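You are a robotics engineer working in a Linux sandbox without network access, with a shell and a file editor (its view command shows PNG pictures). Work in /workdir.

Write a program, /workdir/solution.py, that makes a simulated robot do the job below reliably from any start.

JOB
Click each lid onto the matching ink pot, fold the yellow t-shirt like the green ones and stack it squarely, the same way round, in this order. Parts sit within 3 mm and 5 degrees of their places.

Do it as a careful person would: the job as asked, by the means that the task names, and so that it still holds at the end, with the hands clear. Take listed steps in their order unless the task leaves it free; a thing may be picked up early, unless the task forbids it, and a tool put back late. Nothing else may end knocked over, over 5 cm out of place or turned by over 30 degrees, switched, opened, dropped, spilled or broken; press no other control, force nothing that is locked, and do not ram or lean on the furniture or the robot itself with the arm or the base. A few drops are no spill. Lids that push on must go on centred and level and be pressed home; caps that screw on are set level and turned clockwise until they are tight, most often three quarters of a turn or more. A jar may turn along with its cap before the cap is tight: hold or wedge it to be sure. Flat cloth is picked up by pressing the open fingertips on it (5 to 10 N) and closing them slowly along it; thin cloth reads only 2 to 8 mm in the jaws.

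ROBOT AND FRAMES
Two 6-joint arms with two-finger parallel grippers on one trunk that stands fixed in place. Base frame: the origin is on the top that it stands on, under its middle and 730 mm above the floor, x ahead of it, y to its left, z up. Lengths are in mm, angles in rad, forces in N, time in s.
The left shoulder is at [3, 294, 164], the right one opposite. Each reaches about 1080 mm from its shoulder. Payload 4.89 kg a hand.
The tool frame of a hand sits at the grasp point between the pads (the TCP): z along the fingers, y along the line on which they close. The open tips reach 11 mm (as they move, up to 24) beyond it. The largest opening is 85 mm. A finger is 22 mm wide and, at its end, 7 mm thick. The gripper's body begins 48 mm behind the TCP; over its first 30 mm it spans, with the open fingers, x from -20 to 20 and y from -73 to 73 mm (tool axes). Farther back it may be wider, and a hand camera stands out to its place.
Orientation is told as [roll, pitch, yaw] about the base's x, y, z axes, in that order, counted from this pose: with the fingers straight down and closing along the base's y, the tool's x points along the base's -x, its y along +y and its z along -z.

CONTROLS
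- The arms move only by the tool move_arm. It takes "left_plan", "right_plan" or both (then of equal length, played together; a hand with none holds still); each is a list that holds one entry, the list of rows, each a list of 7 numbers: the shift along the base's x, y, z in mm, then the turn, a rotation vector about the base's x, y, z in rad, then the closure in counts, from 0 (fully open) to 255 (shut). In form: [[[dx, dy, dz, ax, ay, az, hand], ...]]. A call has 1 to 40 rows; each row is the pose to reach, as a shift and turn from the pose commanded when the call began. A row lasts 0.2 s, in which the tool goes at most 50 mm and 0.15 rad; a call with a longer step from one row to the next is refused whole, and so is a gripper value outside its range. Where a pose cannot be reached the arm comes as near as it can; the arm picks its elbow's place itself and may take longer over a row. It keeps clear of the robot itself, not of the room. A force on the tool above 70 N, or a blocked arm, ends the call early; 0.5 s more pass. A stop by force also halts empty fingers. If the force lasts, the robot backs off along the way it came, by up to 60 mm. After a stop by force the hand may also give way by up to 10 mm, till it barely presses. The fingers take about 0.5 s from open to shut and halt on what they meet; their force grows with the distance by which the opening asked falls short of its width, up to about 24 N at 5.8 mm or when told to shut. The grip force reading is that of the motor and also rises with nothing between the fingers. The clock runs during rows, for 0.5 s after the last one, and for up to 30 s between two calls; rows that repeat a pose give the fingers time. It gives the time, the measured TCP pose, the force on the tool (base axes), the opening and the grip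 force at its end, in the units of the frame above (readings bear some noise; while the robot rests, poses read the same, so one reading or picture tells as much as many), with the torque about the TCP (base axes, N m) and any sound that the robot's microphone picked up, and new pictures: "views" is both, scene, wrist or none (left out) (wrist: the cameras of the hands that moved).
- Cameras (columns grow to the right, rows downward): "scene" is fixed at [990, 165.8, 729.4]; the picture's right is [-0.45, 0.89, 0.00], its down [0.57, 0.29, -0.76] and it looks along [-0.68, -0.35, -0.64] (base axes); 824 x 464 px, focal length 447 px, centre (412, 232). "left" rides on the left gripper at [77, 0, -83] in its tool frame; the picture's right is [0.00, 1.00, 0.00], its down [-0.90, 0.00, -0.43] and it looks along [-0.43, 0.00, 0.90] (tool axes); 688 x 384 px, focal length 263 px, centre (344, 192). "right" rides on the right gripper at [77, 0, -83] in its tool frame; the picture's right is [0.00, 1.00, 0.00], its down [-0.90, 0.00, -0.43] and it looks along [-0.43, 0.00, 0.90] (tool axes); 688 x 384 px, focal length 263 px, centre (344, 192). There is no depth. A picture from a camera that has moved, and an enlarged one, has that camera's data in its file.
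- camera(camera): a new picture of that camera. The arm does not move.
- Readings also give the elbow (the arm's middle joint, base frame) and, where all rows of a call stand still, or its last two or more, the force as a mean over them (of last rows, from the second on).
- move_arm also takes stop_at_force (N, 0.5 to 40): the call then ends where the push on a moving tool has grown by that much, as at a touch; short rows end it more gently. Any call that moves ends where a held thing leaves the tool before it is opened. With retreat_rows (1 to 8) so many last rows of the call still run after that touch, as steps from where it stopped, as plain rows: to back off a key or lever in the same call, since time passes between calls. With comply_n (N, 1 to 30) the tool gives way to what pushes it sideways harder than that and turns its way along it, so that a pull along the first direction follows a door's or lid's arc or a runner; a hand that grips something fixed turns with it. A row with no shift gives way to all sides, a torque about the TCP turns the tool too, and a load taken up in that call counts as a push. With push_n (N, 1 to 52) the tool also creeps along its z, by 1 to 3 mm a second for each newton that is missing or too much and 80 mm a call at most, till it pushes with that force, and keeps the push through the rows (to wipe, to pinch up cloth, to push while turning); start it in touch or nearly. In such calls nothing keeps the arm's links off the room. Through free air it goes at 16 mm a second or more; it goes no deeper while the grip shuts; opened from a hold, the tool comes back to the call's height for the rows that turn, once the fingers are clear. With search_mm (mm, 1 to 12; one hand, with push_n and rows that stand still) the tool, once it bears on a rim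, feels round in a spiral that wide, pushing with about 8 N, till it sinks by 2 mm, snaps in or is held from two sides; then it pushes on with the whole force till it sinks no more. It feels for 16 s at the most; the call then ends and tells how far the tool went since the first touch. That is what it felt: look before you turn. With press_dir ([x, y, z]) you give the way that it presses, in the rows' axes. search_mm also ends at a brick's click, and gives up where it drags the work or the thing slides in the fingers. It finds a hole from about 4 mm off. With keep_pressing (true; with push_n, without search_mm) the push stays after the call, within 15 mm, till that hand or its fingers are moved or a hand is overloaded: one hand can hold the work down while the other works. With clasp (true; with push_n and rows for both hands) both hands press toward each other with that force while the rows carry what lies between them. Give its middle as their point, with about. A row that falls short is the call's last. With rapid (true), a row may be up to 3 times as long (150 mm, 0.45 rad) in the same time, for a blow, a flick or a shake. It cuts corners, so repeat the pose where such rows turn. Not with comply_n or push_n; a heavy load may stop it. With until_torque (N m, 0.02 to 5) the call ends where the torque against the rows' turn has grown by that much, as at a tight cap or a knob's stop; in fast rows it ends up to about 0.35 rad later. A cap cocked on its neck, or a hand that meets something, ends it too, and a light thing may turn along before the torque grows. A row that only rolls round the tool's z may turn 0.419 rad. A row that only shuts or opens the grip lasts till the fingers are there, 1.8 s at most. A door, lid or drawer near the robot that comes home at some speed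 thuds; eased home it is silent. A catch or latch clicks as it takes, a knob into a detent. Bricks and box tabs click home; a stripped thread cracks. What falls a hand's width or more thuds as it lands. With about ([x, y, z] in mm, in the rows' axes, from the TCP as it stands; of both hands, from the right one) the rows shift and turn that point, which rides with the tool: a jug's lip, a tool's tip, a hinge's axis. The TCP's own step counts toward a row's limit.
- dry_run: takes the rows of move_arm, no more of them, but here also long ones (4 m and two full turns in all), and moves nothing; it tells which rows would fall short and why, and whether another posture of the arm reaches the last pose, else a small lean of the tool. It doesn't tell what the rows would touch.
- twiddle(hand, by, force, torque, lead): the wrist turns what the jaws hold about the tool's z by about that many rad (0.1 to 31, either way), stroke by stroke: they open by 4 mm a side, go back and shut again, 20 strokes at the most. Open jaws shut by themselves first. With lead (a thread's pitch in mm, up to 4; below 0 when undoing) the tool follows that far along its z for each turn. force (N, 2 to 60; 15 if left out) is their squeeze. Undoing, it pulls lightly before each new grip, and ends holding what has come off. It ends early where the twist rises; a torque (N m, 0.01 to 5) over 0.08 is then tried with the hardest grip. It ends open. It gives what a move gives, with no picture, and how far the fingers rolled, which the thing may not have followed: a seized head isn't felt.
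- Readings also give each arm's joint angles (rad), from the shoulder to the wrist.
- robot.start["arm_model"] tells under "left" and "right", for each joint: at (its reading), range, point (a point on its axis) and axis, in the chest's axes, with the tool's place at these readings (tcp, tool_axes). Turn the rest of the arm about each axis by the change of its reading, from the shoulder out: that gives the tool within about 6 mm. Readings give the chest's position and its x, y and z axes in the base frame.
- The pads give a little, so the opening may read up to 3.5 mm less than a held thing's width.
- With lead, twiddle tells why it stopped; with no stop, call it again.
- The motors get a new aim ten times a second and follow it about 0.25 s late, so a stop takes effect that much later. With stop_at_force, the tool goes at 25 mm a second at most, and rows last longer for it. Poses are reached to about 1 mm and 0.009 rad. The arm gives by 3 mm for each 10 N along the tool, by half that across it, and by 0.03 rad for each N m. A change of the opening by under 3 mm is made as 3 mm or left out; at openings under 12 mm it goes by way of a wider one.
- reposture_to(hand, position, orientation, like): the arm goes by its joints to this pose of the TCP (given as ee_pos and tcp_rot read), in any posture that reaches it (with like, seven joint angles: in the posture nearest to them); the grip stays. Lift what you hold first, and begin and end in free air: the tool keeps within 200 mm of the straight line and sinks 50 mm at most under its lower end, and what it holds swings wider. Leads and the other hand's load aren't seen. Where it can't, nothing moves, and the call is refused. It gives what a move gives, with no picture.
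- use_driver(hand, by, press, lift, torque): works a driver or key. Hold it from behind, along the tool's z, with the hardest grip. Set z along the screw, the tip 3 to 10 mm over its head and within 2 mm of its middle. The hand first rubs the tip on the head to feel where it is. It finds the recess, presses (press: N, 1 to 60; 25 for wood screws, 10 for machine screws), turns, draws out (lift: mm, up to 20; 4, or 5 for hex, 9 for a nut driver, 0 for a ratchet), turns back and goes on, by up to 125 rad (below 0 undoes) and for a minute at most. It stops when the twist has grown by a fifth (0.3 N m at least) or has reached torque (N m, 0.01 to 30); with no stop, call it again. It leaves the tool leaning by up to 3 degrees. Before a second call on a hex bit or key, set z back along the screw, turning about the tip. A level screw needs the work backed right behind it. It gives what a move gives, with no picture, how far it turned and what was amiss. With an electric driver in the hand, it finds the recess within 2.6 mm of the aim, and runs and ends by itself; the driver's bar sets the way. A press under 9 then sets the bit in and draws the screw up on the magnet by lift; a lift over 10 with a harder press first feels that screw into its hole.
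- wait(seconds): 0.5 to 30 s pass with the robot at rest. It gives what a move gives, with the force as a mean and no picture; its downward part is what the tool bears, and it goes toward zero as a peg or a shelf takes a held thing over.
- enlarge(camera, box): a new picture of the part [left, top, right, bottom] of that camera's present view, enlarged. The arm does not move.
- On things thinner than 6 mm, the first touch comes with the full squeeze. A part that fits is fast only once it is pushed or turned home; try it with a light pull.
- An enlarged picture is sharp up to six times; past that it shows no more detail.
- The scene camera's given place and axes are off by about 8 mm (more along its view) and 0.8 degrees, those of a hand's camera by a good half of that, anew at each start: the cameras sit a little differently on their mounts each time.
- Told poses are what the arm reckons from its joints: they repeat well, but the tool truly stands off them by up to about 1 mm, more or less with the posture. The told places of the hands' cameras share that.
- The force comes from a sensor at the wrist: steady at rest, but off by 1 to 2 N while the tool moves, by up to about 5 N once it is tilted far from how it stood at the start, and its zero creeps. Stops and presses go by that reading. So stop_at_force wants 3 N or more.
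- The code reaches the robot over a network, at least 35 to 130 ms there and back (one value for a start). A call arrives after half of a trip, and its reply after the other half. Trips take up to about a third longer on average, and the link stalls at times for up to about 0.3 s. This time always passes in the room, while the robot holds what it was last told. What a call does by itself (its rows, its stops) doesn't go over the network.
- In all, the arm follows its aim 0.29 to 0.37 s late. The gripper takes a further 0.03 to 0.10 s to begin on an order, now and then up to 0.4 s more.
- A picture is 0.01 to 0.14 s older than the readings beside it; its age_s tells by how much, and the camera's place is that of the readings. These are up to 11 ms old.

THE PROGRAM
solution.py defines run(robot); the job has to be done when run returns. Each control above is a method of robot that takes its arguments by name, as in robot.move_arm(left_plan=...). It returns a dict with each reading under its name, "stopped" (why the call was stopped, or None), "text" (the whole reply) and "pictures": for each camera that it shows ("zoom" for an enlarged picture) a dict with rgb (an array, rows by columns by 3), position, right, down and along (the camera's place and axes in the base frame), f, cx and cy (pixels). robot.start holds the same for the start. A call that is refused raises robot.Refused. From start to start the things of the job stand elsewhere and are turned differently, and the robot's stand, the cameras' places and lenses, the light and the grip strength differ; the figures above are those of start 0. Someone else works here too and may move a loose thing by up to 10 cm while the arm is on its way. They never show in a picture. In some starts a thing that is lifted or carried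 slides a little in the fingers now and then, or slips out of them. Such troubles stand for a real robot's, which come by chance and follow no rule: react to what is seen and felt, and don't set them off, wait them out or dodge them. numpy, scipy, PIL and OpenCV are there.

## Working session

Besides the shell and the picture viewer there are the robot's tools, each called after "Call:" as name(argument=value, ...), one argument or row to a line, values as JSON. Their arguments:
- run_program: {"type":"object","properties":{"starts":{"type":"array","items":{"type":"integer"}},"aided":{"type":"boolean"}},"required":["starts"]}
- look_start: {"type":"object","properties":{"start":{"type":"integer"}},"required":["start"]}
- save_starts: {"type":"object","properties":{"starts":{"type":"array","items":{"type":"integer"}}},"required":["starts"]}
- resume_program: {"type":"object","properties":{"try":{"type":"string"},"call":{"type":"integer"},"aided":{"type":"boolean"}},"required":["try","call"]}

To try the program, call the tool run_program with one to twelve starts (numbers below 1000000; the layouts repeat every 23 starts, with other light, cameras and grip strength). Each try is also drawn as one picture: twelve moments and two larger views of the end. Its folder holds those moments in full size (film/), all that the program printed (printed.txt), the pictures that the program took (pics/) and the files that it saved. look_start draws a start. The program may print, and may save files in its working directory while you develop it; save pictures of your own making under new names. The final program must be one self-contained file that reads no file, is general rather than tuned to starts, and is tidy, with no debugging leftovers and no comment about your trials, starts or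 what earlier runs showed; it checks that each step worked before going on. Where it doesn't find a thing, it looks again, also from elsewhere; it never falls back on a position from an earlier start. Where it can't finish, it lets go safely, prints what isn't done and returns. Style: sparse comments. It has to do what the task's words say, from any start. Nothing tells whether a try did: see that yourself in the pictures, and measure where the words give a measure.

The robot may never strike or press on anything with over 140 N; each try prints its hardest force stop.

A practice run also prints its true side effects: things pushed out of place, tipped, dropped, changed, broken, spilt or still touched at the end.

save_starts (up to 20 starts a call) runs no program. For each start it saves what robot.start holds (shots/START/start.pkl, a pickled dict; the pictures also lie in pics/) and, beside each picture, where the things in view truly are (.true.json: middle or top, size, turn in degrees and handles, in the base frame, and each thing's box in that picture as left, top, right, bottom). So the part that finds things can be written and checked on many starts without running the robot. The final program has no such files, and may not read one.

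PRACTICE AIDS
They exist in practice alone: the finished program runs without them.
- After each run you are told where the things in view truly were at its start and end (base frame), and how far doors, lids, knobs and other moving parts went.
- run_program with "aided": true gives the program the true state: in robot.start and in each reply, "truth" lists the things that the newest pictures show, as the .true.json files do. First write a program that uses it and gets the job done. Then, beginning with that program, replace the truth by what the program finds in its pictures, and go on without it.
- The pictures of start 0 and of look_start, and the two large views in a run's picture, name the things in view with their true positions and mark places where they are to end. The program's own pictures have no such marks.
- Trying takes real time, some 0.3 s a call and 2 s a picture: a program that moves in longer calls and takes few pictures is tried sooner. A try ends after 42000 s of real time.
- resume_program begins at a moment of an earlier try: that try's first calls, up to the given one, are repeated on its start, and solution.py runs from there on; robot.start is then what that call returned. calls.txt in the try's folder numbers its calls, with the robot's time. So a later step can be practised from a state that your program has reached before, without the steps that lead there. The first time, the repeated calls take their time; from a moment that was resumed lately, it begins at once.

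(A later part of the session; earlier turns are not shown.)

```bash
cd /workdir && cat src/e_hands.py src/f_shirt.py
```

```text
# ---------------------------------------------------------------- handling cloth
# A stop on a hand's way is (x, y, z, facing, tilt): where the fingertips are, the direction along which they close,
# and how far the fingers point back against that direction.
# A style is (flip, pitch at the pinch, pitch afterwards, share of the tilt that is made).

LEANS = (0, -0.3, 0.3, -0.6, 0.6, -0.85, 0.85)
STYLES = np.array([(flip, a, b, share) for flip in (0, 1) for a in LEANS for b in LEANS for share in (1, 0.5, 0, -0.5)
                   if abs(a - b) < 0.7])


def stop(point, z, facing, tilt=0.0):
    return np.array([point[0], point[1], z, facing, tilt], float)


def arc(start, end, facing, rise, z, tilt):
    """The stops that take an edge over a crease."""
    return np.array([stop(start + (end - start) * (1 - np.cos(np.pi * u)) / 2, rise * np.sin(np.pi * u) + z * u, facing, tilt * u)
                     for u in np.linspace(0, 1, 7)])


def along(stops, steps):
    return np.stack([np.interp(steps, np.arange(len(stops)), column) for column in np.transpose(stops)], 1)


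def cloth_poses(stops, flip, pitch, share):
    """Tool poses for stops; a pitch above zero points the fingers to the right of the facing."""
    stops = np.asarray(stops, float)
    facing, tilt, pitch, flip = np.broadcast_arrays(stops[..., 3], stops[..., 4] * share, pitch, flip)
    euler = np.stack([-pitch, -tilt, facing - np.pi / 2], -1).reshape(-1, 3)
    r = Rotation.from_euler("yxz", euler).as_matrix().reshape(facing.shape + (3, 3)) @ DOWN
    corner = np.clip(pitch / 0.3, -1, 1)[..., None] * 6 * r[..., 0]
    p = stops[..., :3] - TIP_SHUT * r[..., 2] - corner + 5 * np.abs(np.sin(pitch))[..., None] * Z
    return p, r * np.where(flip[..., None, None] > 0, [-1.0, -1.0, 1.0], 1.0)


def tip_reach(width):
    return np.sqrt(57 ** 2 - (width / 2 - 6) ** 2) - 32.4


def jaw_shift(r, facing, width, sweep):
    """How a hand has to stand off when open, so that its lower tip keeps its height and, with sweep, one tip its place."""
    shorter = (TIP_SHUT - tip_reach(width)) * r[:, 2]
    ahead = width / 2 * r[:, 1] * np.sign(r[:, 1] @ level(facing))
    return at(shorter - sweep * ahead, shorter[2] + abs(ahead[2]))


def style_costs(hand, stops, inward, strict, stiff, things):
    """For each style, the joint angles along a way that begins with a pinch, and what it costs."""
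    steps = np.arange(0, len(stops) - 0.9, 0.5)
    pitch = STYLES[:, 1:2] + (STYLES[:, 2:3] - STYLES[:, 1:2]) * np.clip((steps - 1) / min(3, len(stops) - 3), 0, 1)
    share = 1 + (STYLES[:, 3:] - 1) * np.clip(steps - 1, 0, 1)
    q = joints(hand, *cloth_poses(along(stops, steps), STYLES[:, :1], pitch, share))
    wish = 4 * STYLES[:, 1] ** 2 + 2 * (STYLES[:, 2] - inward) ** 2 + strict * (1 - STYLES[:, 3]) ** 2
    wish += stiff * (STYLES[:, 2] - STYLES[:, 1]) ** 2
    cost = np.full(len(STYLES), np.inf)
    fit = (np.nan_to_num(np.abs(np.diff(q, axis=1)).max((1, 2)), nan=9) < 2.2) & (wish < 12)
    fit &= (np.minimum(q - LIMITS[0], LIMITS[1] - q) > -0.02).all((1, 2))
    if fit.any():
        rows = q[fit].reshape(-1, 6)
        spare = np.minimum(room(hand, rows), gaps(part(limbs(hand, rows)[2], slice(4, -1)), things).min((1, 2)) - 4)
        spare = spare.reshape(fit.sum(), -1).min(1)
        cost[fit] = np.where(spare > -4, (np.maximum(20 - spare, 0) / 12) ** 2, np.inf)
    return q, cost + wish


class Pinch:
    """One or both hands on the cloth, from the choice of their postures to letting go."""

    def __init__(self, arms, ways, things, opening=38.0, sweep=1.0, inward=0.0, strict=2.0, stiff=0.0):
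        self.arms, self.ways, self.hands = arms, {h: np.array(way) for h, way in ways.items()}, list(ways)
        self.opening, self.sweep = opening, sweep
        self.cost, self.style, self.parking, self.now, self.gone, self.trail = np.inf, {}, None, {}, 0, []
        found = {}
        for hand, way in self.ways.items():
            toward = self.ways.get(OTHER[hand], way)[-1, :2] - way[-1, :2]
            above = way[0] + [*(-sweep * opening / 2 * level(way[0, 3])[:2]), 80, 0, 0]
            after = way[-1] + [*(48 * np.sign(way[-1, 4]) * level(way[-1, 3])[:2]), 80, 0, 0]
            side = np.sign(toward @ level(way[-1, 3] - np.pi / 2)[:2])
            q, cost = style_costs(hand, np.vstack([above, way, after]), inward * side, strict, stiff, things)
            for angles in (angles for which, angles in arms.refused if which == hand):
                cost = cost + 5 * np.exp(-(np.nan_to_num(norm(q - angles), nan=9).min(1) / 0.25) ** 2)
            cost = cost + 0.05 * np.nan_to_num(np.abs(q[:, 0] - arms.angles(hand)).sum(1))
            found[hand] = [(cost[k], k, q[k]) for k in np.argsort(cost)[:36] if np.isfinite(cost[k])]
            if not found[hand]:
                return
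        hand, other = self.hands[0], OTHER[self.hands[0]]
        partners = found.get(other, [(0, None, arms.angles(other))] + [(0.4, a, parked(a)) for a in PARKING])
        first = [(cost, k, part(limbs(hand, q)[2], slice(1, None))) for cost, k, q in found[hand]]
        second = [(cost, k, limbs(other, q)[2]) for cost, k, q in partners]
        for (a, k, body), (b, j, beside) in sorted(((a, b) for a in first for b in second), key=lambda ab: ab[0][0] + ab[1][0]):
            if a + b >= self.cost:
                break
            spare = gaps(body, beside).min() - 24
            cost = a + b + (max(20 - spare, 0) / 12) ** 2
            if spare > -4 and cost < self.cost:
                self.cost, self.style = cost, {hand: STYLES[k]}
                if other in ways:
                    self.style[other] = STYLES[j]
                else:
                    self.parking = j

    def poses(self, hand, stops, gone):
        flip, pitch, later, share = self.style[hand]
        pitch = pitch + (later - pitch) * np.clip(gone / min(3, len(self.ways[hand]) - 1), 0, 1)
        return cloth_poses(stops, flip, pitch, 1 + (share - 1) * np.clip(gone, 0, 1))

    def opened(self, hand, width):
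        p, r = self.poses(hand, self.ways[hand][0], 0)
        return p + jaw_shift(r, self.ways[hand][0, 3], width, self.sweep), r, counts(width)

    def approach(self):
        """Brings the open hands over their places; true if the arms can go the whole way from there."""
        arms = self.arms
        low = {h: self.opened(h, self.opening) for h in self.hands}
        above = {h: (p + 75 * Z, r, grip) for h, (p, r, grip) in low.items()}
        if self.parking is not None:
            spot, axes, _ = limbs(OTHER[self.hands[0]], parked(self.parking))
            above[OTHER[self.hands[0]]] = (spot[0], axes[0], None)
        if not arms.travel_both(above):
            return False
        steps = np.arange(0, len(self.ways[self.hands[0]]) - 0.9, 0.5)
        return arms.possible({h: [low[h], *((*pose, 255.0) for pose in zip(*self.poses(h, along(way, steps), steps)))]
                              for h, way in self.ways.items()})

    def take(self, push=7.0, depth=8.0):
        """Presses the open fingertips on the cloth and shuts them along it; true if every hand holds some."""
        arms = self.arms
        widths = np.r_[self.opening, np.linspace(self.opening, 0, int(np.ceil(self.opening / 11)) + 1), 0]
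        rows = {h: [self.opened(h, width) for width in widths] for h in self.hands}
        self.now = {h: self.ways[h][0] for h in self.hands}
        if arms.follow(arms.route({h: [(rows[h][0][0] + (depth + z) * Z,) for z in (18, 0)] for h in self.hands}, 30)):
            grips = [counts(self.opening)] + [grip for *_, grip in rows[self.hands[0]]]
            arms.follow({h: [(p + depth * Z, r, grip) for (p, r, _), grip in zip(path, grips)] for h, path in rows.items()},
                        push_n=push, press_dir=[0.0, 0.0, -1.0])
        say('pinch', {h: (self.style[h], self.tips(h), arms.width(h)) for h in self.hands}, odd(arms.last))  # dev
        return self.holding()

    def holders(self):
        return [h for h in self.hands if 1.0 < self.arms.width(h) < 30 and self.arms.grip[h] > 250]

    def holding(self):
        return self.holders() == self.hands

    def play(self, ways, step, ramp=3, onward=1, finish=False, **options):
        """Goes through stops, easing in and out; with finish, also after one of the hands has lost the cloth."""
        arms = self.arms
        ways = {h: np.vstack([self.now[h], ways[h]]) for h in self.hands}
        count = len(ways[self.hands[0]])
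        fine = np.linspace(0, count - 1, 8 * count - 7)
        legs = []
        for hand, way in ways.items():
            p, r = self.poses(hand, along(way, fine), self.gone + onward * fine)
            legs += [norm(np.diff(p, axis=0)) / step, norm(rotvec(r[1:] @ r[:-1].transpose(0, 2, 1))) / 0.135]
        clock = np.r_[0, np.cumsum(np.max(legs, 0) + 1e-6)]
        n = 1
        while (pace := np.minimum(np.minimum(np.arange(n) + 1, n - np.arange(n)) / ramp, 1)).sum() < clock[-1]:
            n += 1
        steps = np.interp(np.cumsum(pace) / pace.sum() * clock[-1], clock, fine)
        poses = {h: self.poses(h, along(way, steps), self.gone + onward * steps) for h, way in ways.items()}
        row = 0
        for _ in self.hands:
            rows = {h: [(*pose, 255.0) for pose in zip(p[row:], r[row:])] for h, (p, r) in poses.items()}
            lead = arms.route({h: [path[0]] for h, path in rows.items()})
            done = arms.follow({h: lead[h] + path[1:] for h, path in rows.items()}, **options)
            say('move', done, {h: (self.tips(h), arms.width(h), arms.force(h)) for h in self.hands}, odd(arms.last))  # dev
            row = n - 1 if done else int(np.argmin(sum(norm(p - arms.pos(h)) for h, (p, _) in poses.items())))
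            if not (finish and "left the tool" in arms.last["text"] and self.holders()):
                break
        self.trail += [{h: (p[k], r[k], 255.0) for h, (p, r) in poses.items()} for k in range(row + 1)]
        self.gone += onward * (count - 1)
        self.now = {h: along(way, steps)[row] for h, way in ways.items()}
        return done and self.holding()

    def move(self, step, until=None, **options):
        """Goes on through the planned stops; true if the cloth is still held."""
        return self.play({h: way[self.gone + 1:until and until + 1] for h, way in self.ways.items()}, step, **options)

    def apart(self, stops, hand):
        d = stops[hand] - stops[OTHER[hand]]
        return d * [1, 1, 0, 0, 0] / norm(d[..., :2])[..., None]

    def stretch(self, most):
        """Draws the hands apart till the cloth is taut, to some width at most; gives the width."""
        spare = (most - norm((self.now["left"] - self.now["right"])[:2])) / 2
        if spare > 2:
            self.play({h: [self.now[h] + spare * self.apart(self.now, h)] for h in HANDS}, 5, 1, 0, stop_at_force=3.5)
        return norm(self.tips("left") - self.tips("right"))

    def widen(self, width):
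        """Sets how far apart the hands are at the stops still to come."""
        extra = (width - norm((self.ways["left"] - self.ways["right"])[:, :2]))[:, None] / 2
        self.ways = {h: way + extra * self.apart(self.ways, h) for h, way in self.ways.items()}

    def undo(self):
        """Goes back the way it came, and lets go there."""
        arms = self.arms
        if self.trail and self.holders():
            if arms.follow(arms.route({h: [rows[h] for rows in self.trail[::-1]] for h in self.hands})):
                self.now = {h: way[0] * [1, 1, 1, 1, 0] for h, way in self.ways.items()}
        self.release()

    def tips(self, hand):
        p, r = self.arms.pose(hand)
        flip, _, pitch, _ = self.style[hand]
        return p + TIP_SHUT * r[:, 2] + (1 - 2 * flip) * np.clip(pitch / 0.3, -1, 1) * 6 * r[:, 0]

    def release(self, opening=26.0, floor=0.0):
        """Opens, and draws the lower finger out from under the cloth."""
        arms, ways = self.arms, {}
        for hand, (*_, facing, tilt) in self.now.items():
            p, r = arms.aim[hand]
            low = (p + TIP_SHUT * r[:, 2])[2] - (opening / 2 + 7) * abs(r[2, 1]) - 11 * abs(r[2, 0])
            p = p + max(0.0, floor + 2 - low) * Z
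            away = 40 * np.sign(tilt) * bool(self.trail) * level(facing)
            ways[hand] = [(p, r, counts(opening)), (p, r), (p + away + 6 * Z, r), (p + away + 70 * Z, r)]
        if ways:
            arms.follow(arms.route(ways, 25))
        self.now = {}


def pinch(arms, things, *ways, **options):
    """The better way to share one or two ways between the hands."""
    orders = [(h,) for h in HANDS] if len(ways) == 1 else [HANDS, HANDS[::-1]]
    return min((Pinch(arms, dict(zip(order, ways)), things, **options) for order in orders), key=lambda choice: choice.cost)


# ---------------------------------------------------------------- the shirt's ways

def lay_ways(picks, facing, end, angle, over, hang, span, skews=(0, 0), short=0.0):
    """Two hands' stops that lift the cloth by two points and draw it out over the table toward an end.

    With over, the hands go on across where the cloth lay. With short, they come down so much sooner and more steeply."""
    d, middle = level(angle), at(np.mean(picks, 0), 0)
    later = facing + wrap(angle + np.pi * (not over) - facing)
    apart = min(norm(picks[0] - picks[1]) / 2, span / 2 - 40)
    run = hang + 55 - short
    ways = []
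    for pick, skew in zip(picks, skews):
        side, sign = np.sign((pick - middle) @ level(facing + np.pi / 2)), 1 if over else -1
        first, across = side * level(facing + np.pi / 2), side * level(later + np.pi / 2)
        mid = (facing + later) / 2
        ways.append([stop(pick, 0, facing + skew), stop((pick + middle + apart * first) / 2, 0.45 * hang, facing + skew / 2),
                     stop((middle + end - run * d) / 2 + side * apart * level(mid + np.pi / 2), hang + 20, mid, 0.15 * sign),
                     stop(end - run * d + apart * across, hang + 30, later, 0.3 * sign),
                     *(stop(end + (s - run) * d + span / 2 * across, z, later, t * sign) for s, z, t in
                       ((0, hang + 30, 0.3), (35, hang - 5, 0.3), (110, hang - 55, 0.3), (hang - 75, 145, 0.3), (run, 12, 0.6)))])
    return ways


def drag_ways(picks, ends, inward, lift=16.0):
    """Stops that draw the cloth over the table by an edge."""
    return [[stop(pick + u * (end - pick), z, heading(inward), tilt)
             for u, z, tilt in ((0, 0, SCOOP), (0.12, lift, -0.2), (0.8, lift, -0.4), (1, 8, -0.6))]
            for pick, end in zip(picks, ends)]


def sleeve_ways(lie, cuffs):
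    """Stops that draw both sleeves out flat."""
    ways = []
    for s in (1, -1):
        facing = heading(-s * lie.left)
        start, end = (p - 28 * s * lie.left + 10 * lie.down for p in (cuffs[s], lie.spot(s * CUFF[0], CUFF[1])))
        ways.append([stop(start, 0, facing), stop(start, 12, facing, -0.15), stop(end, 8, facing, -0.45)])
    return ways


def side_way(pick, inward, distance, z, skew):
    """Stops that fold a point of one side in."""
    way = arc(pick, pick + distance * inward, heading(inward), 0.37 * distance + 7, z, 0.6)
    way[:, 3] += np.linspace(skew, 0.6 * skew, len(way))
    way[0, 4] = SCOOP
    return way


def half_ways(lie, corners, slide, scoop):
    """Stops that take the strip by the corners of its hem, draw it on by some mm, and bring the hem to the shoulders."""
    half, ways = (corners[1][0] - corners[-1][0]) / 2, []
    for s, (across, down) in corners.items():
        pick, end = lie.spot(across - s * HEMIN, down - 32), lie.spot(s * (half - HEMIN), 2 * FOLD + 10 - down + slide)
        way = arc(pick + slide * lie.down, end, lie.angle + np.pi, 135, 26, 0.6)
        ways.append([stop(pick, 0, way[0, 3], scoop), *[way[0] + [0, 0, 14, 0, 0]] * (slide > 0), *way[1:]])
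    return ways


def stack_ways(lie, corners, goal, top):
    """Stops that lift the folded shirt by its fold and draw it over the pile, its neck to come where some axes begin."""
    sign = 1 if lie.down @ goal.down < 0 else -1
    floor, hang, facing = top * (sign < 0), (corners[1][1] + corners[-1][1]) / 2 - 3, lie.angle + np.pi
    later = facing + wrap(goal.angle - facing, np.pi)
    drawn = ((hang + 48, hang + top + 10, 0), (hang + 48, hang - 10, 0.1), (hang + 25, hang - 30, 0.15), (hang - 15, hang + top - 90, 0.25),
             (0.45 * hang, top + 75, 0.45), (20, top + 26, 0.6), (0, top + 13, 0.6))
    ways = []
    for s, (across, down) in corners.items():
        pick, end = lie.spot(across - 17 * s, down - BITE), goal.spot(sign * (17 * s - across), down - BITE + LAND)
        ways.append([stop(pick, floor, facing), stop(pick - 0.25 * hang * lie.down, 0.62 * hang + floor, facing),
                     stop(pick - 0.6 * hang * lie.down, hang + top + 10, facing),
                     *(stop(end - back * goal.down, z, later, sign * tilt) for back, z, tilt in drawn)])
    return ways


class Table:
    """Where cloth may lie: on and behind the mat, clear of the pile, the pots and the robot."""

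    def __init__(self, mat, pots):
        middle, angle, self.length, self.width = mat
        angle += np.pi / 2 if level(angle + np.pi / 2) @ (middle - BASES["right"] / 2) > 0 else -np.pi / 2
        self.axes, self.pots, self.front, self.pile = Lie(middle, angle), np.array(pots).reshape(-1, 3), self.width / 2, None

    def things(self, shift=0.0):
        """The pots and the pile, this perhaps shifted, as capsules."""
        pile, z = self.pile, self.pile.top / 2
        across = np.linspace(-1, 1, 5) * (pile.width / 2 - z + 5)
        ends = [np.vstack([pile.lie.spot(across, 0 * across + s * (pile.length / 2 - z + 7)) + shift + z * Z,
                           self.pots * [1, 1, 0] + (21 + s) * Z]) for s in (1, -1)]
        return *ends, np.r_[[z] * 5, [22.0] * len(self.pots)]

    def floor(self, point):
        """The height of what bears the cloth at a point; NaN where fingers are not to go down."""
        beside = self.pile.distance(point)
        if abs(beside) < 28 or any(norm((point - pot)[:2]) < 65 for pot in self.pots) or self.axes.local(point)[1] > self.front - 15:
            return np.nan
        return self.pile.top * (beside < 0)

    def clearance(self, points):
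        across, ahead = self.axes.local(points)
        spare = [self.front - 8 - ahead, ahead + self.width / 2 + 260, self.length / 2 + 35 - across, self.length / 2 + 60 + across,
                 self.pile.distance(points) - 20, norm(points[..., :2]) - 75]
        spare += [norm((points - base)[..., :2]) - 100 for base in BASES.values()]
        spare += [norm((points - pot)[..., :2]) - 50 for pot in self.pots]
        return np.min(spare, 0)

    def places(self, shape, grips, turns):
        """Lies in which a shape is clear and both arms are likely to reach some points, the best first."""
        offsets = np.stack(np.meshgrid(np.arange(-160, 181, 10.0), np.arange(-260, 121, 10.0)), -1).reshape(-1, 2)
        middles = self.axes.spot(*offsets.T)
        found = []
        for angle in self.axes.angle + np.array(turns):
            lie = Lie(-shape[:, 1].mean() * level(angle), angle)
            spare = self.clearance(middles[:, None] + lie.spot(*shape.T)).min(1)
            points = (middles[:, None] + lie.spot(*grips.T))[..., :2]
            reach = np.stack([norm(points - base[:2]) for base in BASES.values()] + [norm(points) + 60])
            cost = (np.maximum(20 - spare, 0) / 18) ** 2 + ((np.maximum(360 - reach, 0) / 110) ** 2).sum(0).max(1)
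            cost += ((np.maximum(reach[:2] - 780, 0) / 160) ** 2).sum(0).max(1)
            cost[spare < -2] = np.inf
            for _ in range(3):
                k = cost.argmin()
                if np.isfinite(cost[k]):
                    found.append((cost[k], Lie(middles[k] + lie.neck, angle)))
                cost[norm(middles - middles[k]) < 45] = np.inf
        return sorted(found, key=lambda place: place[0])

    def within_reach(self, tip, outward, middle):
        """A free spot that both hands reach, to which a short drag draws a tip out of a heap."""
        spots = self.axes.spot(*np.mgrid[-400:400:10.0, -400:300:10.0].reshape(2, -1))
        reach = [norm((spots - base)[:, :2]) for base in BASES.values()]
        excess = np.max([np.max(reach, 0) - 880, 310 - np.min(reach, 0), 60 - self.clearance(spots), 290 - norm(spots - middle)], 0)
        return spots[np.argmin(norm(spots - tip - 60 * outward) + 5 * np.maximum(excess, 0))]

    def ahead(self, shirt):
        """How far a shirt may still be drawn toward the table's far edge."""
        return self.front - 15 - self.axes.local(shirt.outline)[1].max()

    def brink(self, lie, beyond):
        """Where the middle line of some axes passes the table's edge by so many mm."""
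        return lie.spot(0, (self.front + beyond - self.axes.local(lie.neck)[1]) / (lie.down @ self.axes.down))


def both_sides(points):
    points = along(np.array(points, float), np.arange(0, len(points) - 0.9, 1 / 3))
    return np.vstack([points, points * [-1, 1]])
```

```bash
cd /workdir && sed -n 1,300p src/g_job.py
```

```text
# ---------------------------------------------------------------- the shirt

FLAT = both_sides([*SHAPE, (0, HEM[1])])
HUNG = both_sides([(0, 0), (250, 0), (250, 45), (180, 75), (180, 400), (0, 400)])
HALF, WINGS = 91.0, 447.0
LAND, SHORT, SPAN, TRIES, FOLD, BITE = 9.0, 70.0, 425.0, 16, 226.0, 34.0
HEMIN, TAPER, SCOOP, HEMSCOOP, STIFF, ROUNDS = 17.0, 6.0, -0.03, -0.12, 12.0, 3
TRIM, PAT, OVER = 8.0, 38.0, 4.0


def cheapest(choices, enough=1.5):
    """The best of some (extra cost, function that plans a pinch), which are tried in their order."""
    best, least = None, np.inf
    for extra, plan, *purpose in sorted(choices, key=lambda choice: choice[0]):
        if least < extra + enough or np.isinf(extra):
            break
        choice = plan()
        if choice.cost + extra < least:
            best, least = choice, choice.cost + extra
            best.purpose = purpose and purpose[0]
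    return best, least


class Shirt:
    def __init__(self, arms, pots):
        self.arms, self.pots = arms, pots
        self.table = self.spot = self.held = self.fetched = self.home = self.stacked = None
        self.goals = []

    def plan(self, ways, shift=0.0, **options):
        return partial(pinch, self.arms, self.table.things(shift), *ways, **options)

    def ready(self, choices):
        """Brings the hands over the cloth for the best of some pinches that they can do; gives that pinch or None."""
        for _ in range(4):
            grip, cost = cheapest(choices)
            say('ready', cost)  # dev
            if grip is None or grip.approach():
                return grip
        return None

    # looking

    def picture(self, spot, distance, radius, hands=HANDS):
        hand = self.arms.view(at(spot, 0), distance, hands, radius=radius) or "scene"
        pic = self.arms.picture(hand)
        return {**pic, "robot": robot_pixels(self.arms, hand, pic)}

    def look(self, distance=570, radius=230, z=5.0, folded=False, tag=''):
        """The shirt's outline, seen whole if that can be done."""
        best = None
        for attempt in range(4):
            pic = self.picture(self.spot, distance + 40 * attempt, radius + 25 * attempt, HANDS[::1 if attempt % 2 else -1])
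            shirt = find_shirt(pic, self.spot, z=z, folded=folded)
            devlook(self, tag, pic, shirt)  # dev
            if shirt is None:
                seen = find_shirt(self.arms.picture("scene"), self.table.axes.neck, 650, 15.0)
                self.spot = self.table.axes.spot(350 * (attempt - 1), -150) if seen is None else seen.middle
                continue
            self.spot = shirt.middle
            best = shirt if best is None or shirt.cut < best.cut else best
            if best.cut < 25:
                break
        if best is None:
            raise Unfinished("the yellow shirt was not found")
        return best

    def look_pile(self, *spots):
        """Finds the pile near some spots, or near where it is reckoned to be."""
        best, most = None, 0.55
        for spot in spots or self.table.pile.lie.neck + 150 * np.vstack([0 * Z, RING[::20]]):
            for distance in (470, 500, 540):
                pic = self.picture(spot, distance, 150, HANDS[::-1])
                fit, lie = find_pile(pic, spot)
                devpile(self, fit, lie, pic)  # dev
                fit, spot = min(fit, 1.05 - min(norm(lie.neck - spot), 90) / 200), lie.neck
                if fit > most:
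                    best, most = lie, fit
                if not 0.3 < fit < 0.7:
                    break
            if most >= 0.7:
                break
        if best is None:
            raise Unfinished("the pile of green shirts was not found")
        self.table.pile = Pile(best)
        return best.neck

    def survey(self):
        scene = self.arms.picture("scene")
        mat = find_mat(scene)
        spots = [at(spot, 0) for spot in ((450, -250), (450, 200), (250, -600))]
        spot = mat.middle if mat else spots.pop(0)
        for _ in range(4):
            pic = self.picture(spot, 560, 270)
            mat = find_mat(pic, spot)
            if mat and norm(mat.middle - spot) < 70:
                break
            spot = mat.middle if mat else spots.pop(0) if spots else spot
        else:
            raise Unfinished("the table could not be made out")
        self.table = table = Table(rectangle(mat.outline), self.pots)
        _, inner, outer = find_edges(pic, table.axes, table.width / 2)
        table.front = inner + np.clip(outer - inner, 10, 60)
        say('table', table.axes.neck, np.degrees(table.axes.angle), table.length, table.width, inner, outer)  # dev
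        self.home = self.look_pile(*(table.axes.spot(*spot) for spot in ((-350, 90), (-350, -200), (0, 0), (350, 0))))
        seen = find_shirt(scene, table.axes.neck, 650, 30.0)
        self.spot = seen.middle if seen else table.axes.spot(-350, -200)
        self.choose_goals()

    def choose_goals(self):
        """Ranks the places at which the shirt could be folded."""
        table = self.table
        turns = np.radians([0, 7, 14, 21, -7])
        places = [(cost + 8 * abs(skew), goal) for skew in turns
                  for cost, goal in table.places(FLAT, both_sides([(200, 125), (135, 420)]), [np.pi - skew])[:2]]
        self.goals = sorted(((cost + self.fold_cost(goal), goal) for cost, goal in places), key=lambda goal: goal[0])
        say('goals', [(round(c, 1), g.neck[:2], round(np.degrees(g.angle - table.axes.angle))) for c, g in self.goals])  # dev

    def fold_cost(self, lie):
        cost, at_worst = (cheapest(self.half_choices(lie, {s: (s * (HALF + more / 2), HEM[1] + more) for s in (1, -1)}))[1]
                          for more in (0, 14))
        cost = 0.7 * cost + 0.3 * min(at_worst, cost + 20)
        for s in (-1, 1):
            if np.isfinite(cost):
                cost += cheapest(self.side_choices(lie, s, lie.spot(s * CUFF[0], CUFF[1]), lie.spot(s * HEM[0], HEM[1]), 14.0), 3)[1]
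        return min(cost, 60)

    # spreading

    def fetch(self, shirt, tip, outward):
        """Draws one tip of a heap out toward the middle of the table."""
        radial, floor = heading(tip - shirt.middle), self.table.floor(tip - 12 * outward)
        goal = self.table.within_reach(tip, outward, shirt.middle)
        goal = goal + 20 * unit(self.table.axes.spot(100, 40) - goal)
        choices = []
        for skew in (0, 0.3, -0.3, 0.7, -0.7):
            first = radial - 1.13 + skew
            pick = tip - 12 * level(radial + 0.1) - 4 * level(first)
            near = pick + 0.15 * (goal - pick)
            via = (near + goal) / 2
            for base in BASES.values():
                via = via + max(0.0, 260 - norm((via - base)[:2])) * unit(at(via - base, 0))
            for share in (0.6, 0.2):
                last = first + share * wrap(heading(goal - shirt.middle) - radial)
                way = [stop(pick, floor, first), stop(near, floor + 64, first), stop(via, floor + 80, (first + last) / 2), stop(goal, 12, last)]
                choices.append((8 * abs(skew) + 5 * (0.6 - share), self.plan([way], opening=30, sweep=0)))
        grip = self.ready(choices)
        if grip is None:
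            raise Unfinished("the shirt is out of reach")
        if grip.take():
            grip.move(25)
            self.fetched = at(grip.tips(grip.hands[0]), 0) + 20 * unit(goal - shirt.middle)
            self.spot = (goal + shirt.middle) / 2
        grip.release(34)

    def hang_and_lay(self, grip, most):
        """Lifts, draws the edge between the hands taut, and lays the cloth; true if both hands kept hold of it."""
        if not (grip.take() and grip.move(40, 3) and (width := grip.stretch(most)) and grip.holding()):
            if grip.trail and grip.holders():
                self.fetched = at(grip.ways[grip.holders()[0]][0], 0)
            say('note', 'LOST')  # dev
            grip.undo()
            return False
        say('span', width, most)  # dev
        devpeek(self, 'hang', (grip.tips("left") + grip.tips("right")) / 2 - 200 * Z)  # dev
        grip.widen(width - (2 if width > most - 2 else 8))
        grip.move(18, 6, finish=True)
        laid = grip.move(20, finish=True)
        self.held = [at(grip.tips(h), 0) for h in HANDS]
        self.spot = at(np.mean([way[[4, -1], :2] for way in grip.ways.values()], (0, 1)), 0)
        grip.release()
        return laid

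    def by_cuffs(self, picks, facing, span):
        """Lays the shirt on its front, its neck where it is to be, and draws out the rest by the hem."""
        choices = []
        for cost, goal in self.goals:
            end = goal.spot(-22, max(-40.0, goal.local(self.table.brink(goal, -50))[1]))
            choices += [(cost + 3 * abs(a) + 3 * abs(b), self.plan(lay_ways(picks, facing, end, goal.angle + np.pi, True, 325, span, (a, b), SHORT),
                                                                 opening=34, sweep=0, inward=0.3, strict=5.0), goal)
                        for a in (0, 0.6, -0.6) for b in (0, 0.7, -0.7)]
        grip = self.ready(choices)
        if grip and self.hang_and_lay(grip, span) and norm(self.held[0] - self.held[1]) > span - 35:
            goal = grip.purpose
            shirt = self.look(500, 200, tag='T')
            edge = shirt.outline * [1, 1, 0]
            across, down = goal.local(edge)
            across = across - goal.local(shirt.middle)[0]
            hem = {s: edge[np.argmax(s * across + 1.5 * down - 999 * (s * across > HEM[0] + 30))] for s in (1, -1)}
            if abs((hem[1] - hem[-1]) @ goal.left - 2 * HEM[0]) < 60:
                self.draw_back(goal, hem, min(260.0, down.min() + HEM[1] + 90 - goal.local((hem[1] + hem[-1]) / 2)[1]), 100)
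        return bool(grip)

    def by_edge(self, picks, facing, over, span, most, **options):
        """Lays the shirt out by any two points, if it can toward where it is to be folded."""
        aside = self.table.places(HUNG, both_sides([(span / 2, 20), (span / 2, 380)]), np.arange(-4, 5) * 0.65)
        ends = [(cost, goal.spot(0, HEM[1] - 24), goal.angle) for cost, goal in self.goals if span < 300]
        ends += [(cost + 25 + 4 * abs(wrap(lie.angle - self.table.axes.angle)), lie.neck, lie.angle + np.pi) for cost, lie in aside]
        grip = self.ready([(cost, self.plan(lay_ways(picks, facing, end, angle, over, 415, span), inward=0.3, **options))
                           for cost, end, angle in ends])
        if grip:
            self.hang_and_lay(grip, most)
        return bool(grip)

    def by_tips(self, shirt, attempt):
        """Takes a crumpled shirt by two of its tips, or first draws one of them out."""
        axes = self.table.axes
        for tips in (shirt.tips(), [(p, unit(p - shirt.middle), 0.1) for p in shirt.outline[::20]]):
            tips = [tip for tip in tips if np.isfinite(self.table.floor(tip[0] - 12 * tip[1]))]
            if tips:
                break
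        fetched, held, self.fetched, self.held = self.fetched, self.held, None, None
        if fetched is not None or held:
            first = min(tips, key=lambda tip: norm(tip[0] - (held[attempt % 2] if held else fetched)))
            others = [tip for tip in tips if norm(tip[0] - first[0]) > 220]
            if others and held:
                normal = np.cross(Z, unit(held[0] - held[1]))
                second = max(others, key=lambda tip: abs((tip[0] - first[0]) @ normal) + 300 * tip[2])
                pair = sorted((first, second), key=lambda tip: -tip[0] @ (axes.left + 0.3 * axes.down))
                devpair(self, pair, attempt)  # dev
                picks = [tip - 20 * outward for tip, outward, _ in pair]
                if self.by_edge(picks, heading(picks[0] - picks[1]) - np.pi / 2, True, 380, 490, opening=46, sweep=0):
                    return
            elif others:
                second = max(others, key=lambda tip: unit(tip[0] - first[0]) @ axes.down)
                devpair(self, (first, second), attempt)  # dev
                picks = [first[0] - 15 * first[1], second[0] - 24 * second[1]]
                if self.by_cuffs(picks, heading(picks[0] - picks[1]) - np.pi / 2, WINGS):
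                    return
        self.fetch(shirt, *max(tips, key=lambda tip: tip[0] @ (axes.down + 0.15 * axes.left) + 200 * tip[2])[:2])

    def drag(self, choices):
        grip = self.ready([(extra, self.plan(ways, inward=0.2, strict=1.0)) for extra, ways in choices])
        if grip:
            if grip.take() and grip.move(16):
                self.spot = self.spot + 0.6 * at(np.mean([way[-1] - way[0] for way in grip.ways.values()], 0), 0)
            grip.release()
        return bool(grip)

    def draw_back(self, lie, hem, wanted, least):
        """Draws the shirt toward the robot by its hem, which unrolls what is turned under; true if there was room."""
        picks = np.array([hem[s] - 24 * s * lie.left - 24 * lie.down for s in (1, -1)])
        down = lie.local(picks)[1]
        even = picks + np.outer(down.mean() - down, lie.down) + np.outer([3, -3], lie.left)
        say('draw', wanted, down)  # dev
        return self.drag([((wanted - d) / 8, drag_ways(picks, even + d * lie.down, -lie.down))
                          for d in np.arange(wanted, min(wanted, least) - 1, -20)
                          if self.table.clearance(even + (d + 24) * lie.down).min() > -15])

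    def draw_on(self, shirt, lie, distance, lift=16.0, apart=210.0):
        """Draws the shirt away from the robot by its shoulders, which opens a pleat; true if the hands could do it."""
        across, down = lie.local(shirt.points * [1, 1, 0])
        picks = np.array([lie.spot(u, extent(down, across, u)[0] + 24) for u in (apart / 2, -apart / 2)])
        distance = min(distance, self.table.ahead(shirt))
        say('forward', distance)  # dev
        return distance > 15 and self.drag([(extra, drag_ways(picks, picks - share * distance * lie.down, lie.down, lift))
                                            for extra, share in ((0, 1), (6, 0.7))])

    def smooth_sleeves(self, body):
        grip = self.ready([(0, self.plan(sleeve_ways(body.lie, body.cuff)))])
        if grip:
            if grip.take() and grip.move(40, 1):
                grip.move(8, ramp=1, stop_at_force=3.5)
            grip.release()
        return bool(grip)

    def flatten(self, body, drags):
        """One more pull at a shirt that lies on its front; false if none is needed or none can be made."""
        shirt, lie, ahead = body.shirt, body.lie, self.table.ahead(body.shirt)
        cost, goal = min(self.goals, key=lambda goal: goal[0] + 60 * abs(wrap(goal[1].angle - lie.angle)))
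        behind = lie.local(shirt.outline)[1].min() + 8 - lie.local(goal.neck)[1]
        if body.flat(drags):
            if abs(behind) < 18 or self.fold_cost(lie) < cost + 2:
                return False
            return self.draw_on(shirt, lie, behind) if behind > 0 else self.draw_back(lie, body.hem, -behind, 20)
        lift = np.clip(0.6 * body.short, 16, 110)
        if body.rough < 9 or body.short > 130:
            wanted = body.short + 30
            if ahead > 0.7 * wanted and self.draw_on(shirt, lie, max(wanted, behind), lift):
                return True
            return self.draw_back(lie, body.hem, max(wanted + 10 - ahead, 40), 30)
        wanted = 2 * (max(body.short, 0) + body.rough) + 15
        return self.draw_back(lie, body.hem, wanted, 0.6 * wanted if ahead > 50 else 30) or self.draw_on(shirt, lie, wanted, lift)

    def spread(self):
        """Lays the shirt out flat on its front, with its neck away from the robot."""
        smoothed, shorts = False, []
        for attempt in range(TRIES):
            shirt = self.look(*((450, 170, 8.0) if self.fetched is not None else () if attempt else (420, 130, 12.0)), tag='spread')
            body = Body(shirt)
            lie = body.lie
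            say('body', round(body.fit, 2), np.round([body.short, body.rough]), body.print, round(body.span), shirt.area, lie.neck[:2], round(np.degrees(wrap(lie.angle - self.table.axes.angle - np.pi))))  # dev
            if body.fit < 0.86:
                self.by_tips(shirt, attempt)
                continue
            self.fetched, face_down = None, body.print < 400
            if face_down and body.short < 200 and lie.down @ self.table.axes.down < -0.8:
                stuck = len(shorts) > 5 or len(shorts) > 1 and body.short > max(shorts[-2] - 12, 40)
```

```bash
cd /workdir && sed -n 300,565p src/g_job.py
```

```text
                stuck = len(shorts) > 5 or len(shorts) > 1 and body.short > max(shorts[-2] - 12, 40)
                if not stuck and self.flatten(body, len(shorts)):
                    shorts.append(body.short)
                    continue
                if body.flat(6):
                    if body.span > SPAN or smoothed or not self.smooth_sleeves(body):
                        return body
                    smoothed = True
                    continue
            shorts = []
            if body.flat(6) and face_down and self.by_cuffs([body.cuff[s] - 22 * s * lie.left for s in (1, -1)], lie.angle + np.pi, WINGS + 25):
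                continue
            picks = [body.hem[s] - 18 * s * lie.left - 24 * lie.down for s in (1, -1)]
            if not self.by_edge(picks, lie.angle + np.pi, not (face_down and body.flat(6)), 284, 350):
                self.by_tips(shirt, attempt)
        raise Unfinished("the shirt could not be spread out")

    # folding

    def side_choices(self, lie, s, cuff, hem, z):
        """Ways to fold in a side by its sleeve and its lower end, or by the one of these that still lies out."""
        inward, choices = -s * lie.left, []
        out = [s * lie.local(p)[0] - HALF for p in (cuff, hem)]
        sleeves = [(2 * abs(a), [side_way(cuff + 32 * inward + 10 * lie.down, inward, 2 * out[0] - 66, z, a)])
                   for a in (0, 0.6, -0.6) if out[0] > 55]
        ends = [(up / 25 + 2 * abs(a), [side_way(hem + 26 * inward - (16 + up) * lie.down, inward, 2 * (out[1] + TAPER * (up == 0)) - 54, 11.0, a)])
                for up in (0, 50, 100) for a in (0, 0.6, -0.6) if out[1] > 40]
        for cost, upper in sleeves or [(0, [])]:
            choices += [(cost + more, self.plan(upper + lower)) for more, lower in ends or [(0, [])] if upper + lower]
        return choices

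    def half_choices(self, lie, corners):
        return [(slide / 30 + 3 * (scoop == 0), self.plan(half_ways(lie, corners, slide, scoop), opening=46, inward=0.3, strict=1.5))
                for slide in (0, 50) for scoop in (HEMSCOOP, 0)]

    def tuck_choices(self, shirt, lie):
        """Ways to draw in the place at which the strip bulges most."""
        lie, length, width = box_of(shirt, lie)
        across, down = lie.local(shirt.outline * [1, 1, 0])
        k = np.abs(across).argmax()
        bulge, inward = abs(across[k]) - np.clip(width / 2, HALF - 6, HALF + 3), -np.sign(across[k]) * lie.left
        pick = lie.spot(across[k], np.clip(down[k], 45, length - 20)) + 22 * inward
        say('bulge', bulge, across[k], down[k], width)  # dev
        return [(2 * abs(a), self.plan([side_way(pick, inward, 2 * bulge + 4, 18.0, a)])) for a in (0, 0.6, -0.6) if bulge > 12]

    def fold_in(self, choices):
        grip = self.ready(choices)
        if grip is None:
            return False
        if grip.take():
            for hand, way in grip.ways.items():
                # where only the upper ply is caught, the lower one lags behind
                if self.arms.width(hand) < 2.9 and norm(way[-1, :2] - way[0, :2]) < 130:
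                    way[:, :2] += np.outer(np.linspace(0, 14, len(way)), unit(way[-1, :2] - way[0, :2]))
            grip.move(22, finish=True)
        grip.release(floor=6)
        return True

    def fold_sides(self, body):
        """Folds both sides in, as far as the hands reach them; gives the outline that this leaves."""
        lie, shirt = body.lie, body.shirt
        for s, z in ((-1, 12.0), (1, 18.0)):
            for _ in range(3):
                cuff, hem = marks_of(shirt, lie)
                choices = self.side_choices(lie, s, cuff[s], hem[s], z)
                if not choices:
                    break
                if not self.fold_in(choices):
                    return shirt
                shirt = self.look(tag='side')
        for _ in range(3):
            if not self.fold_in(self.tuck_choices(shirt, lie)):
                break
            shirt = self.look(tag='side')
        return shirt

    def fold_half(self, shirt, lie):
        """Folds the hem up to the shoulders; false if the strip has lost its shape."""
        for _ in range(4):
            lie, length, width = box_of(shirt, lie)
            lie = Lie(lie.spot(0, 8.0), lie.angle)
            corners = corners_of(shirt, lie)
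            say('strip', length, width, corners)  # dev
            if length < 380 or abs(width - 2 * HALF) > 35:
                return False
            grip = self.ready(self.half_choices(lie, corners))
            if grip is None:
                if not self.draw_on(shirt, lie, 40, apart=width - 36):
                    return False
            elif grip.take(9, 12) and grip.move(28, len(grip.ways["left"]) - 5):
                apart = min(width - 28, corners[1][0] - corners[-1][0] - 2)
                grip.widen(min(apart, grip.stretch(apart)))
                devpeek(self, 'halfway', (grip.tips('left') + grip.tips('right')) / 2 - 70 * Z, 150)  # dev
                if grip.move(28):
                    grip.release(30, 13)
                    self.spot = lie.spot(0, FOLD / 2)
                    return True
            if grip:
                grip.undo()
            shirt = self.look(tag='side')
        return False

    # stacking

    def push_choices(self, face, toward, distance):
        """Ways to push level against a point with the sides of the fingertips, the best first."""
        choices = []
        for flip, pitch in ((0, 0.12), (0, 0.3), (0, 0.55), (np.pi, 0.12), (np.pi, 0.3), (np.pi, 0.55), (np.pi, 0.8)):
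            r = lean(tool(heading(toward) + flip), toward, pitch)
            p = face + 11 * (np.cos(pitch) + np.sin(pitch)) * (Z - toward)
            way = np.array([p + u * toward + z * Z for u, z in ((-30, 110), (-22, 0), (distance / 2, 0), (distance, 0), (distance - 25, 110))])
            for hand in HANDS:
                cost, parking = self.arms.rate(hand, way[None], r)
                choices.append((cost[0] + 6 * abs(pitch - 0.3) + flip / 3, hand, parking[0], way, r))
        return sorted((choice for choice in choices if np.isfinite(choice[0])), key=lambda choice: choice[0])

    def push(self, face, toward, distance, opening=85.0):
        """Pushes against a point; gives how far beyond it the fingertips went."""
        arms = self.arms
        for _, hand, parking, way, r in self.push_choices(face, toward, distance):
            way = way - (tip_reach(opening) - 11) * r[:, 2]
            if arms.enter(hand, way[0], r, parking, counts(opening)) and arms.possible({hand: [(p, r, 0.0) for p in way[1:]]}):
                down = arms.go(hand, (way[1],), step=5, stop_at_force=5) or arms.pos(hand)[2] < way[1, 2] + 8
                if down and arms.go(hand, (way[1] + 30 * toward,), step=8):
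                    arms.go(hand, (way[3],), step=min(16, distance / 3))
                gone = max(0.0, distance + (arms.pos(hand) - way[3]) @ toward)
                say('shove', hand, gone > distance - 8, distance * toward, arms.force(hand), odd(arms.last))  # dev
                back = arms.pos(hand) - 24 * down * toward
                arms.go(hand, (back,), (at(back, way[0, 2]),), step=25)
                return gone
        return 0.0

    def shove(self, shift):
        """Slides the pile along one of its axes; true if it went all the way."""
        pile, toward, distance = self.table.pile, unit(shift), norm(shift)
        gone = self.push(pile.lie.neck + pile.face(toward), toward, distance) if distance >= 10 else 0.0
        pile.lie = Lie(pile.lie.neck + gone * toward, pile.lie.angle)
        return gone > distance - 10

    def trim(self, shirt, lie):
        """Pats in what sticks out at a side of the stacked shirt; false if nothing does."""
        out, face, toward = bulge_of(shirt, lie)
        say('note', 'out%.0f' % out)  # dev
        return out > TRIM and self.push(at(face, PAT), toward, out + OVER, 24.0) > 0

    def stack_plan(self, lie, corners, shift=0.0):
        pile, length = self.table.pile, (corners[1][1] + corners[-1][1]) / 2
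        goal = Lie(pile.lie.spot(0, 4 - length / 2) + shift, pile.lie.angle)
        return self.plan(stack_ways(lie, corners, goal, pile.top), shift, opening=BITE + 14, inward=0.2, stiff=STIFF)

    def bundle(self, lie, tag):
        """The folded shirt: its outline, its axes from the neck, and the corners of its fold."""
        floor = Pile.top * bool(self.stacked)
        shirt = self.look(415 + floor, 150, 15 + floor, True, tag=tag)
        lie, length, width = box_of(shirt, lie)
        lie = Lie(lie.spot(0, 8.0), lie.angle)
        say('bundle', length, width, corners_of(shirt, lie))  # dev
        return shirt, lie, corners_of(shirt, lie)

    def moves_of_pile(self, shirt, lie, corners):
        """The two pushes, toward the robot and then sideways, that bring the pile within reach of both hands."""
        pile = self.table.pile
        side = pile.lie.left * np.sign((shirt.middle - pile.lie.neck) @ pile.lie.left)
        others = np.vstack([shirt.outline, BASES["right"] + 110 * RING])
        best, least = None, np.inf
        for extra, back, over in sorted((u / 130 + v / 70 + (v > 0), v, u) for u in (0, *range(60, 461, 20)) for v in range(0, 271, 30)):
            first, second = -back * pile.lie.down, over * side
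            end = pile.lie.neck + first + second
            if extra + 1.5 > least or min(pile.distance(others - first - u * second).min() for u in (0, 0.5, 1)) < 12:
                continue
            cost = extra + self.stack_plan(lie, corners, first + second + 14 * (pile.lie.down - side))().cost
            for start, shift in ((pile.lie.neck, first), (end - second, second), (end, -second), (end - second, -first)):
                if cost < least and norm(shift) > 0:
                    cost += min((choice[0] for choice in self.push_choices(start + pile.face(unit(shift)), unit(shift), norm(shift))), default=np.inf) / 2
            if cost < least:
                best, least = (first, second), cost
        say('moves', least, best)  # dev
        if best is None:
            raise Unfinished("both hands cannot reach the pile")
        return best

    def return_pile(self):
        for _ in range(5):
            pile = self.table.pile
            shift = self.home - pile.lie.neck
            if norm(shift) < 20:
                return
            for axis in (pile.lie.left, pile.lie.down):
                self.shove((shift @ axis) * axis)
            self.find_stack()
        if norm(self.home - self.table.pile.lie.neck) > 40:
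            raise Unfinished("the pile is not back in its place")

    def find_stack(self):
        """Finds the pile again, by the yellow shirt if that lies on it."""
        pile = self.table.pile
        if self.stacked:
            self.spot = pile.lie.neck
            shirt, lie, _ = self.bundle(pile.lie, 'home')
            pile.lie = Lie(shirt.middle - self.stacked[0], lie.angle - self.stacked[1])
        else:
            self.look_pile()

    def misfit(self, shirt, lie):
        """How far the stacked shirt lies off the pile, and how far it is from neat, both as shares of what will do."""
        pile = self.table.pile
        size = np.array([pile.width + 3, pile.length + 4])
        lie, length, width = box_of(shirt, lie)
        collar = collar_of(shirt, lie)
        outline = np.array(pile.lie.local(shirt.outline))
        edges = np.array([outline.max(1), -outline.min(1)]) - size / 2
        out = np.abs(lie.local(shirt.outline)[0]).max() - width / 2
        place = max(np.abs(edges).max() / 25, abs(wrap(lie.angle - pile.lie.angle)) / 0.19)
        shape = max(*np.abs(size - [width, length]) / 25, out / 15, 2 if collar is None else abs(lie.local(collar)[0]) / 32)
        say('misfit', edges.ravel(), round(np.degrees(wrap(lie.angle - pile.lie.angle))), round(width), round(length), round(out), collar is not None and round(lie.local(collar)[0]))  # dev
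        return place, shape

    def stack(self, lie):
        """Turns the folded shirt over onto the pile, and lays it again if it is askew; true if it lies there neatly."""
        shirt, lie, corners = self.bundle(lie, 'half')
        drift = self.look_pile() - self.home
        self.home = self.home + max(0.0, norm(drift) - 25) * unit(drift)
        place = shape = np.inf
        for attempt in range(4):
            size = np.array(corners[1]) + corners[-1] * np.array([-1, 1])
            if abs(size[0] - 2 * HALF) > 45 or abs(size[1] / 2 - FOLD) > 50:
                break
            if not self.stacked:
                all(map(self.shove, self.moves_of_pile(shirt, lie, corners)))
                self.look_pile()
            pile = self.table.pile
            grip = self.ready([(0, self.stack_plan(lie, corners))])
            if grip is None:
                continue
            if grip.take(9, 12) and min(map(self.arms.width, HANDS)) > 3 and grip.move(22, 3):
                devpeek(self, 'carry', (grip.tips('left') + grip.tips('right')) / 2 - 90 * Z, 170)  # dev
                grip.move(16, finish=True)
                grip.release(30, pile.top)
                self.spot, lie, self.stacked = pile.lie.neck, pile.lie, (0.0, 0.0)
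            else:
                grip.undo()
            shirt, lie, corners = self.bundle(lie, 'end' if self.stacked else 'half')
            if self.stacked:
                for _ in range(2):
                    if not self.trim(shirt, lie):
                        break
                    shirt, lie, corners = self.bundle(lie, 'end')
                devtruth(self, 'laid')  # dev
                self.stacked = shirt.middle - pile.lie.neck, lie.angle - pile.lie.angle
                place, shape = self.misfit(shirt, lie)
                say('note', 'M%.2f/%.2f' % (place, shape))  # dev
                if place < 0.85 + 0.1 * attempt or shape > 1.1:
                    break
        return max(place, shape) < 1.1

    def put_away(self):
        self.survey()
        for _ in range(ROUNDS):
            body, self.stacked = self.spread(), None
            if self.fold_half(self.fold_sides(body), body.lie):
                try:
                    if self.stack(body.lie):
                        return
                finally:
                    self.return_pile()
        raise Unfinished("the shirt does not lie neatly folded on the pile")
```

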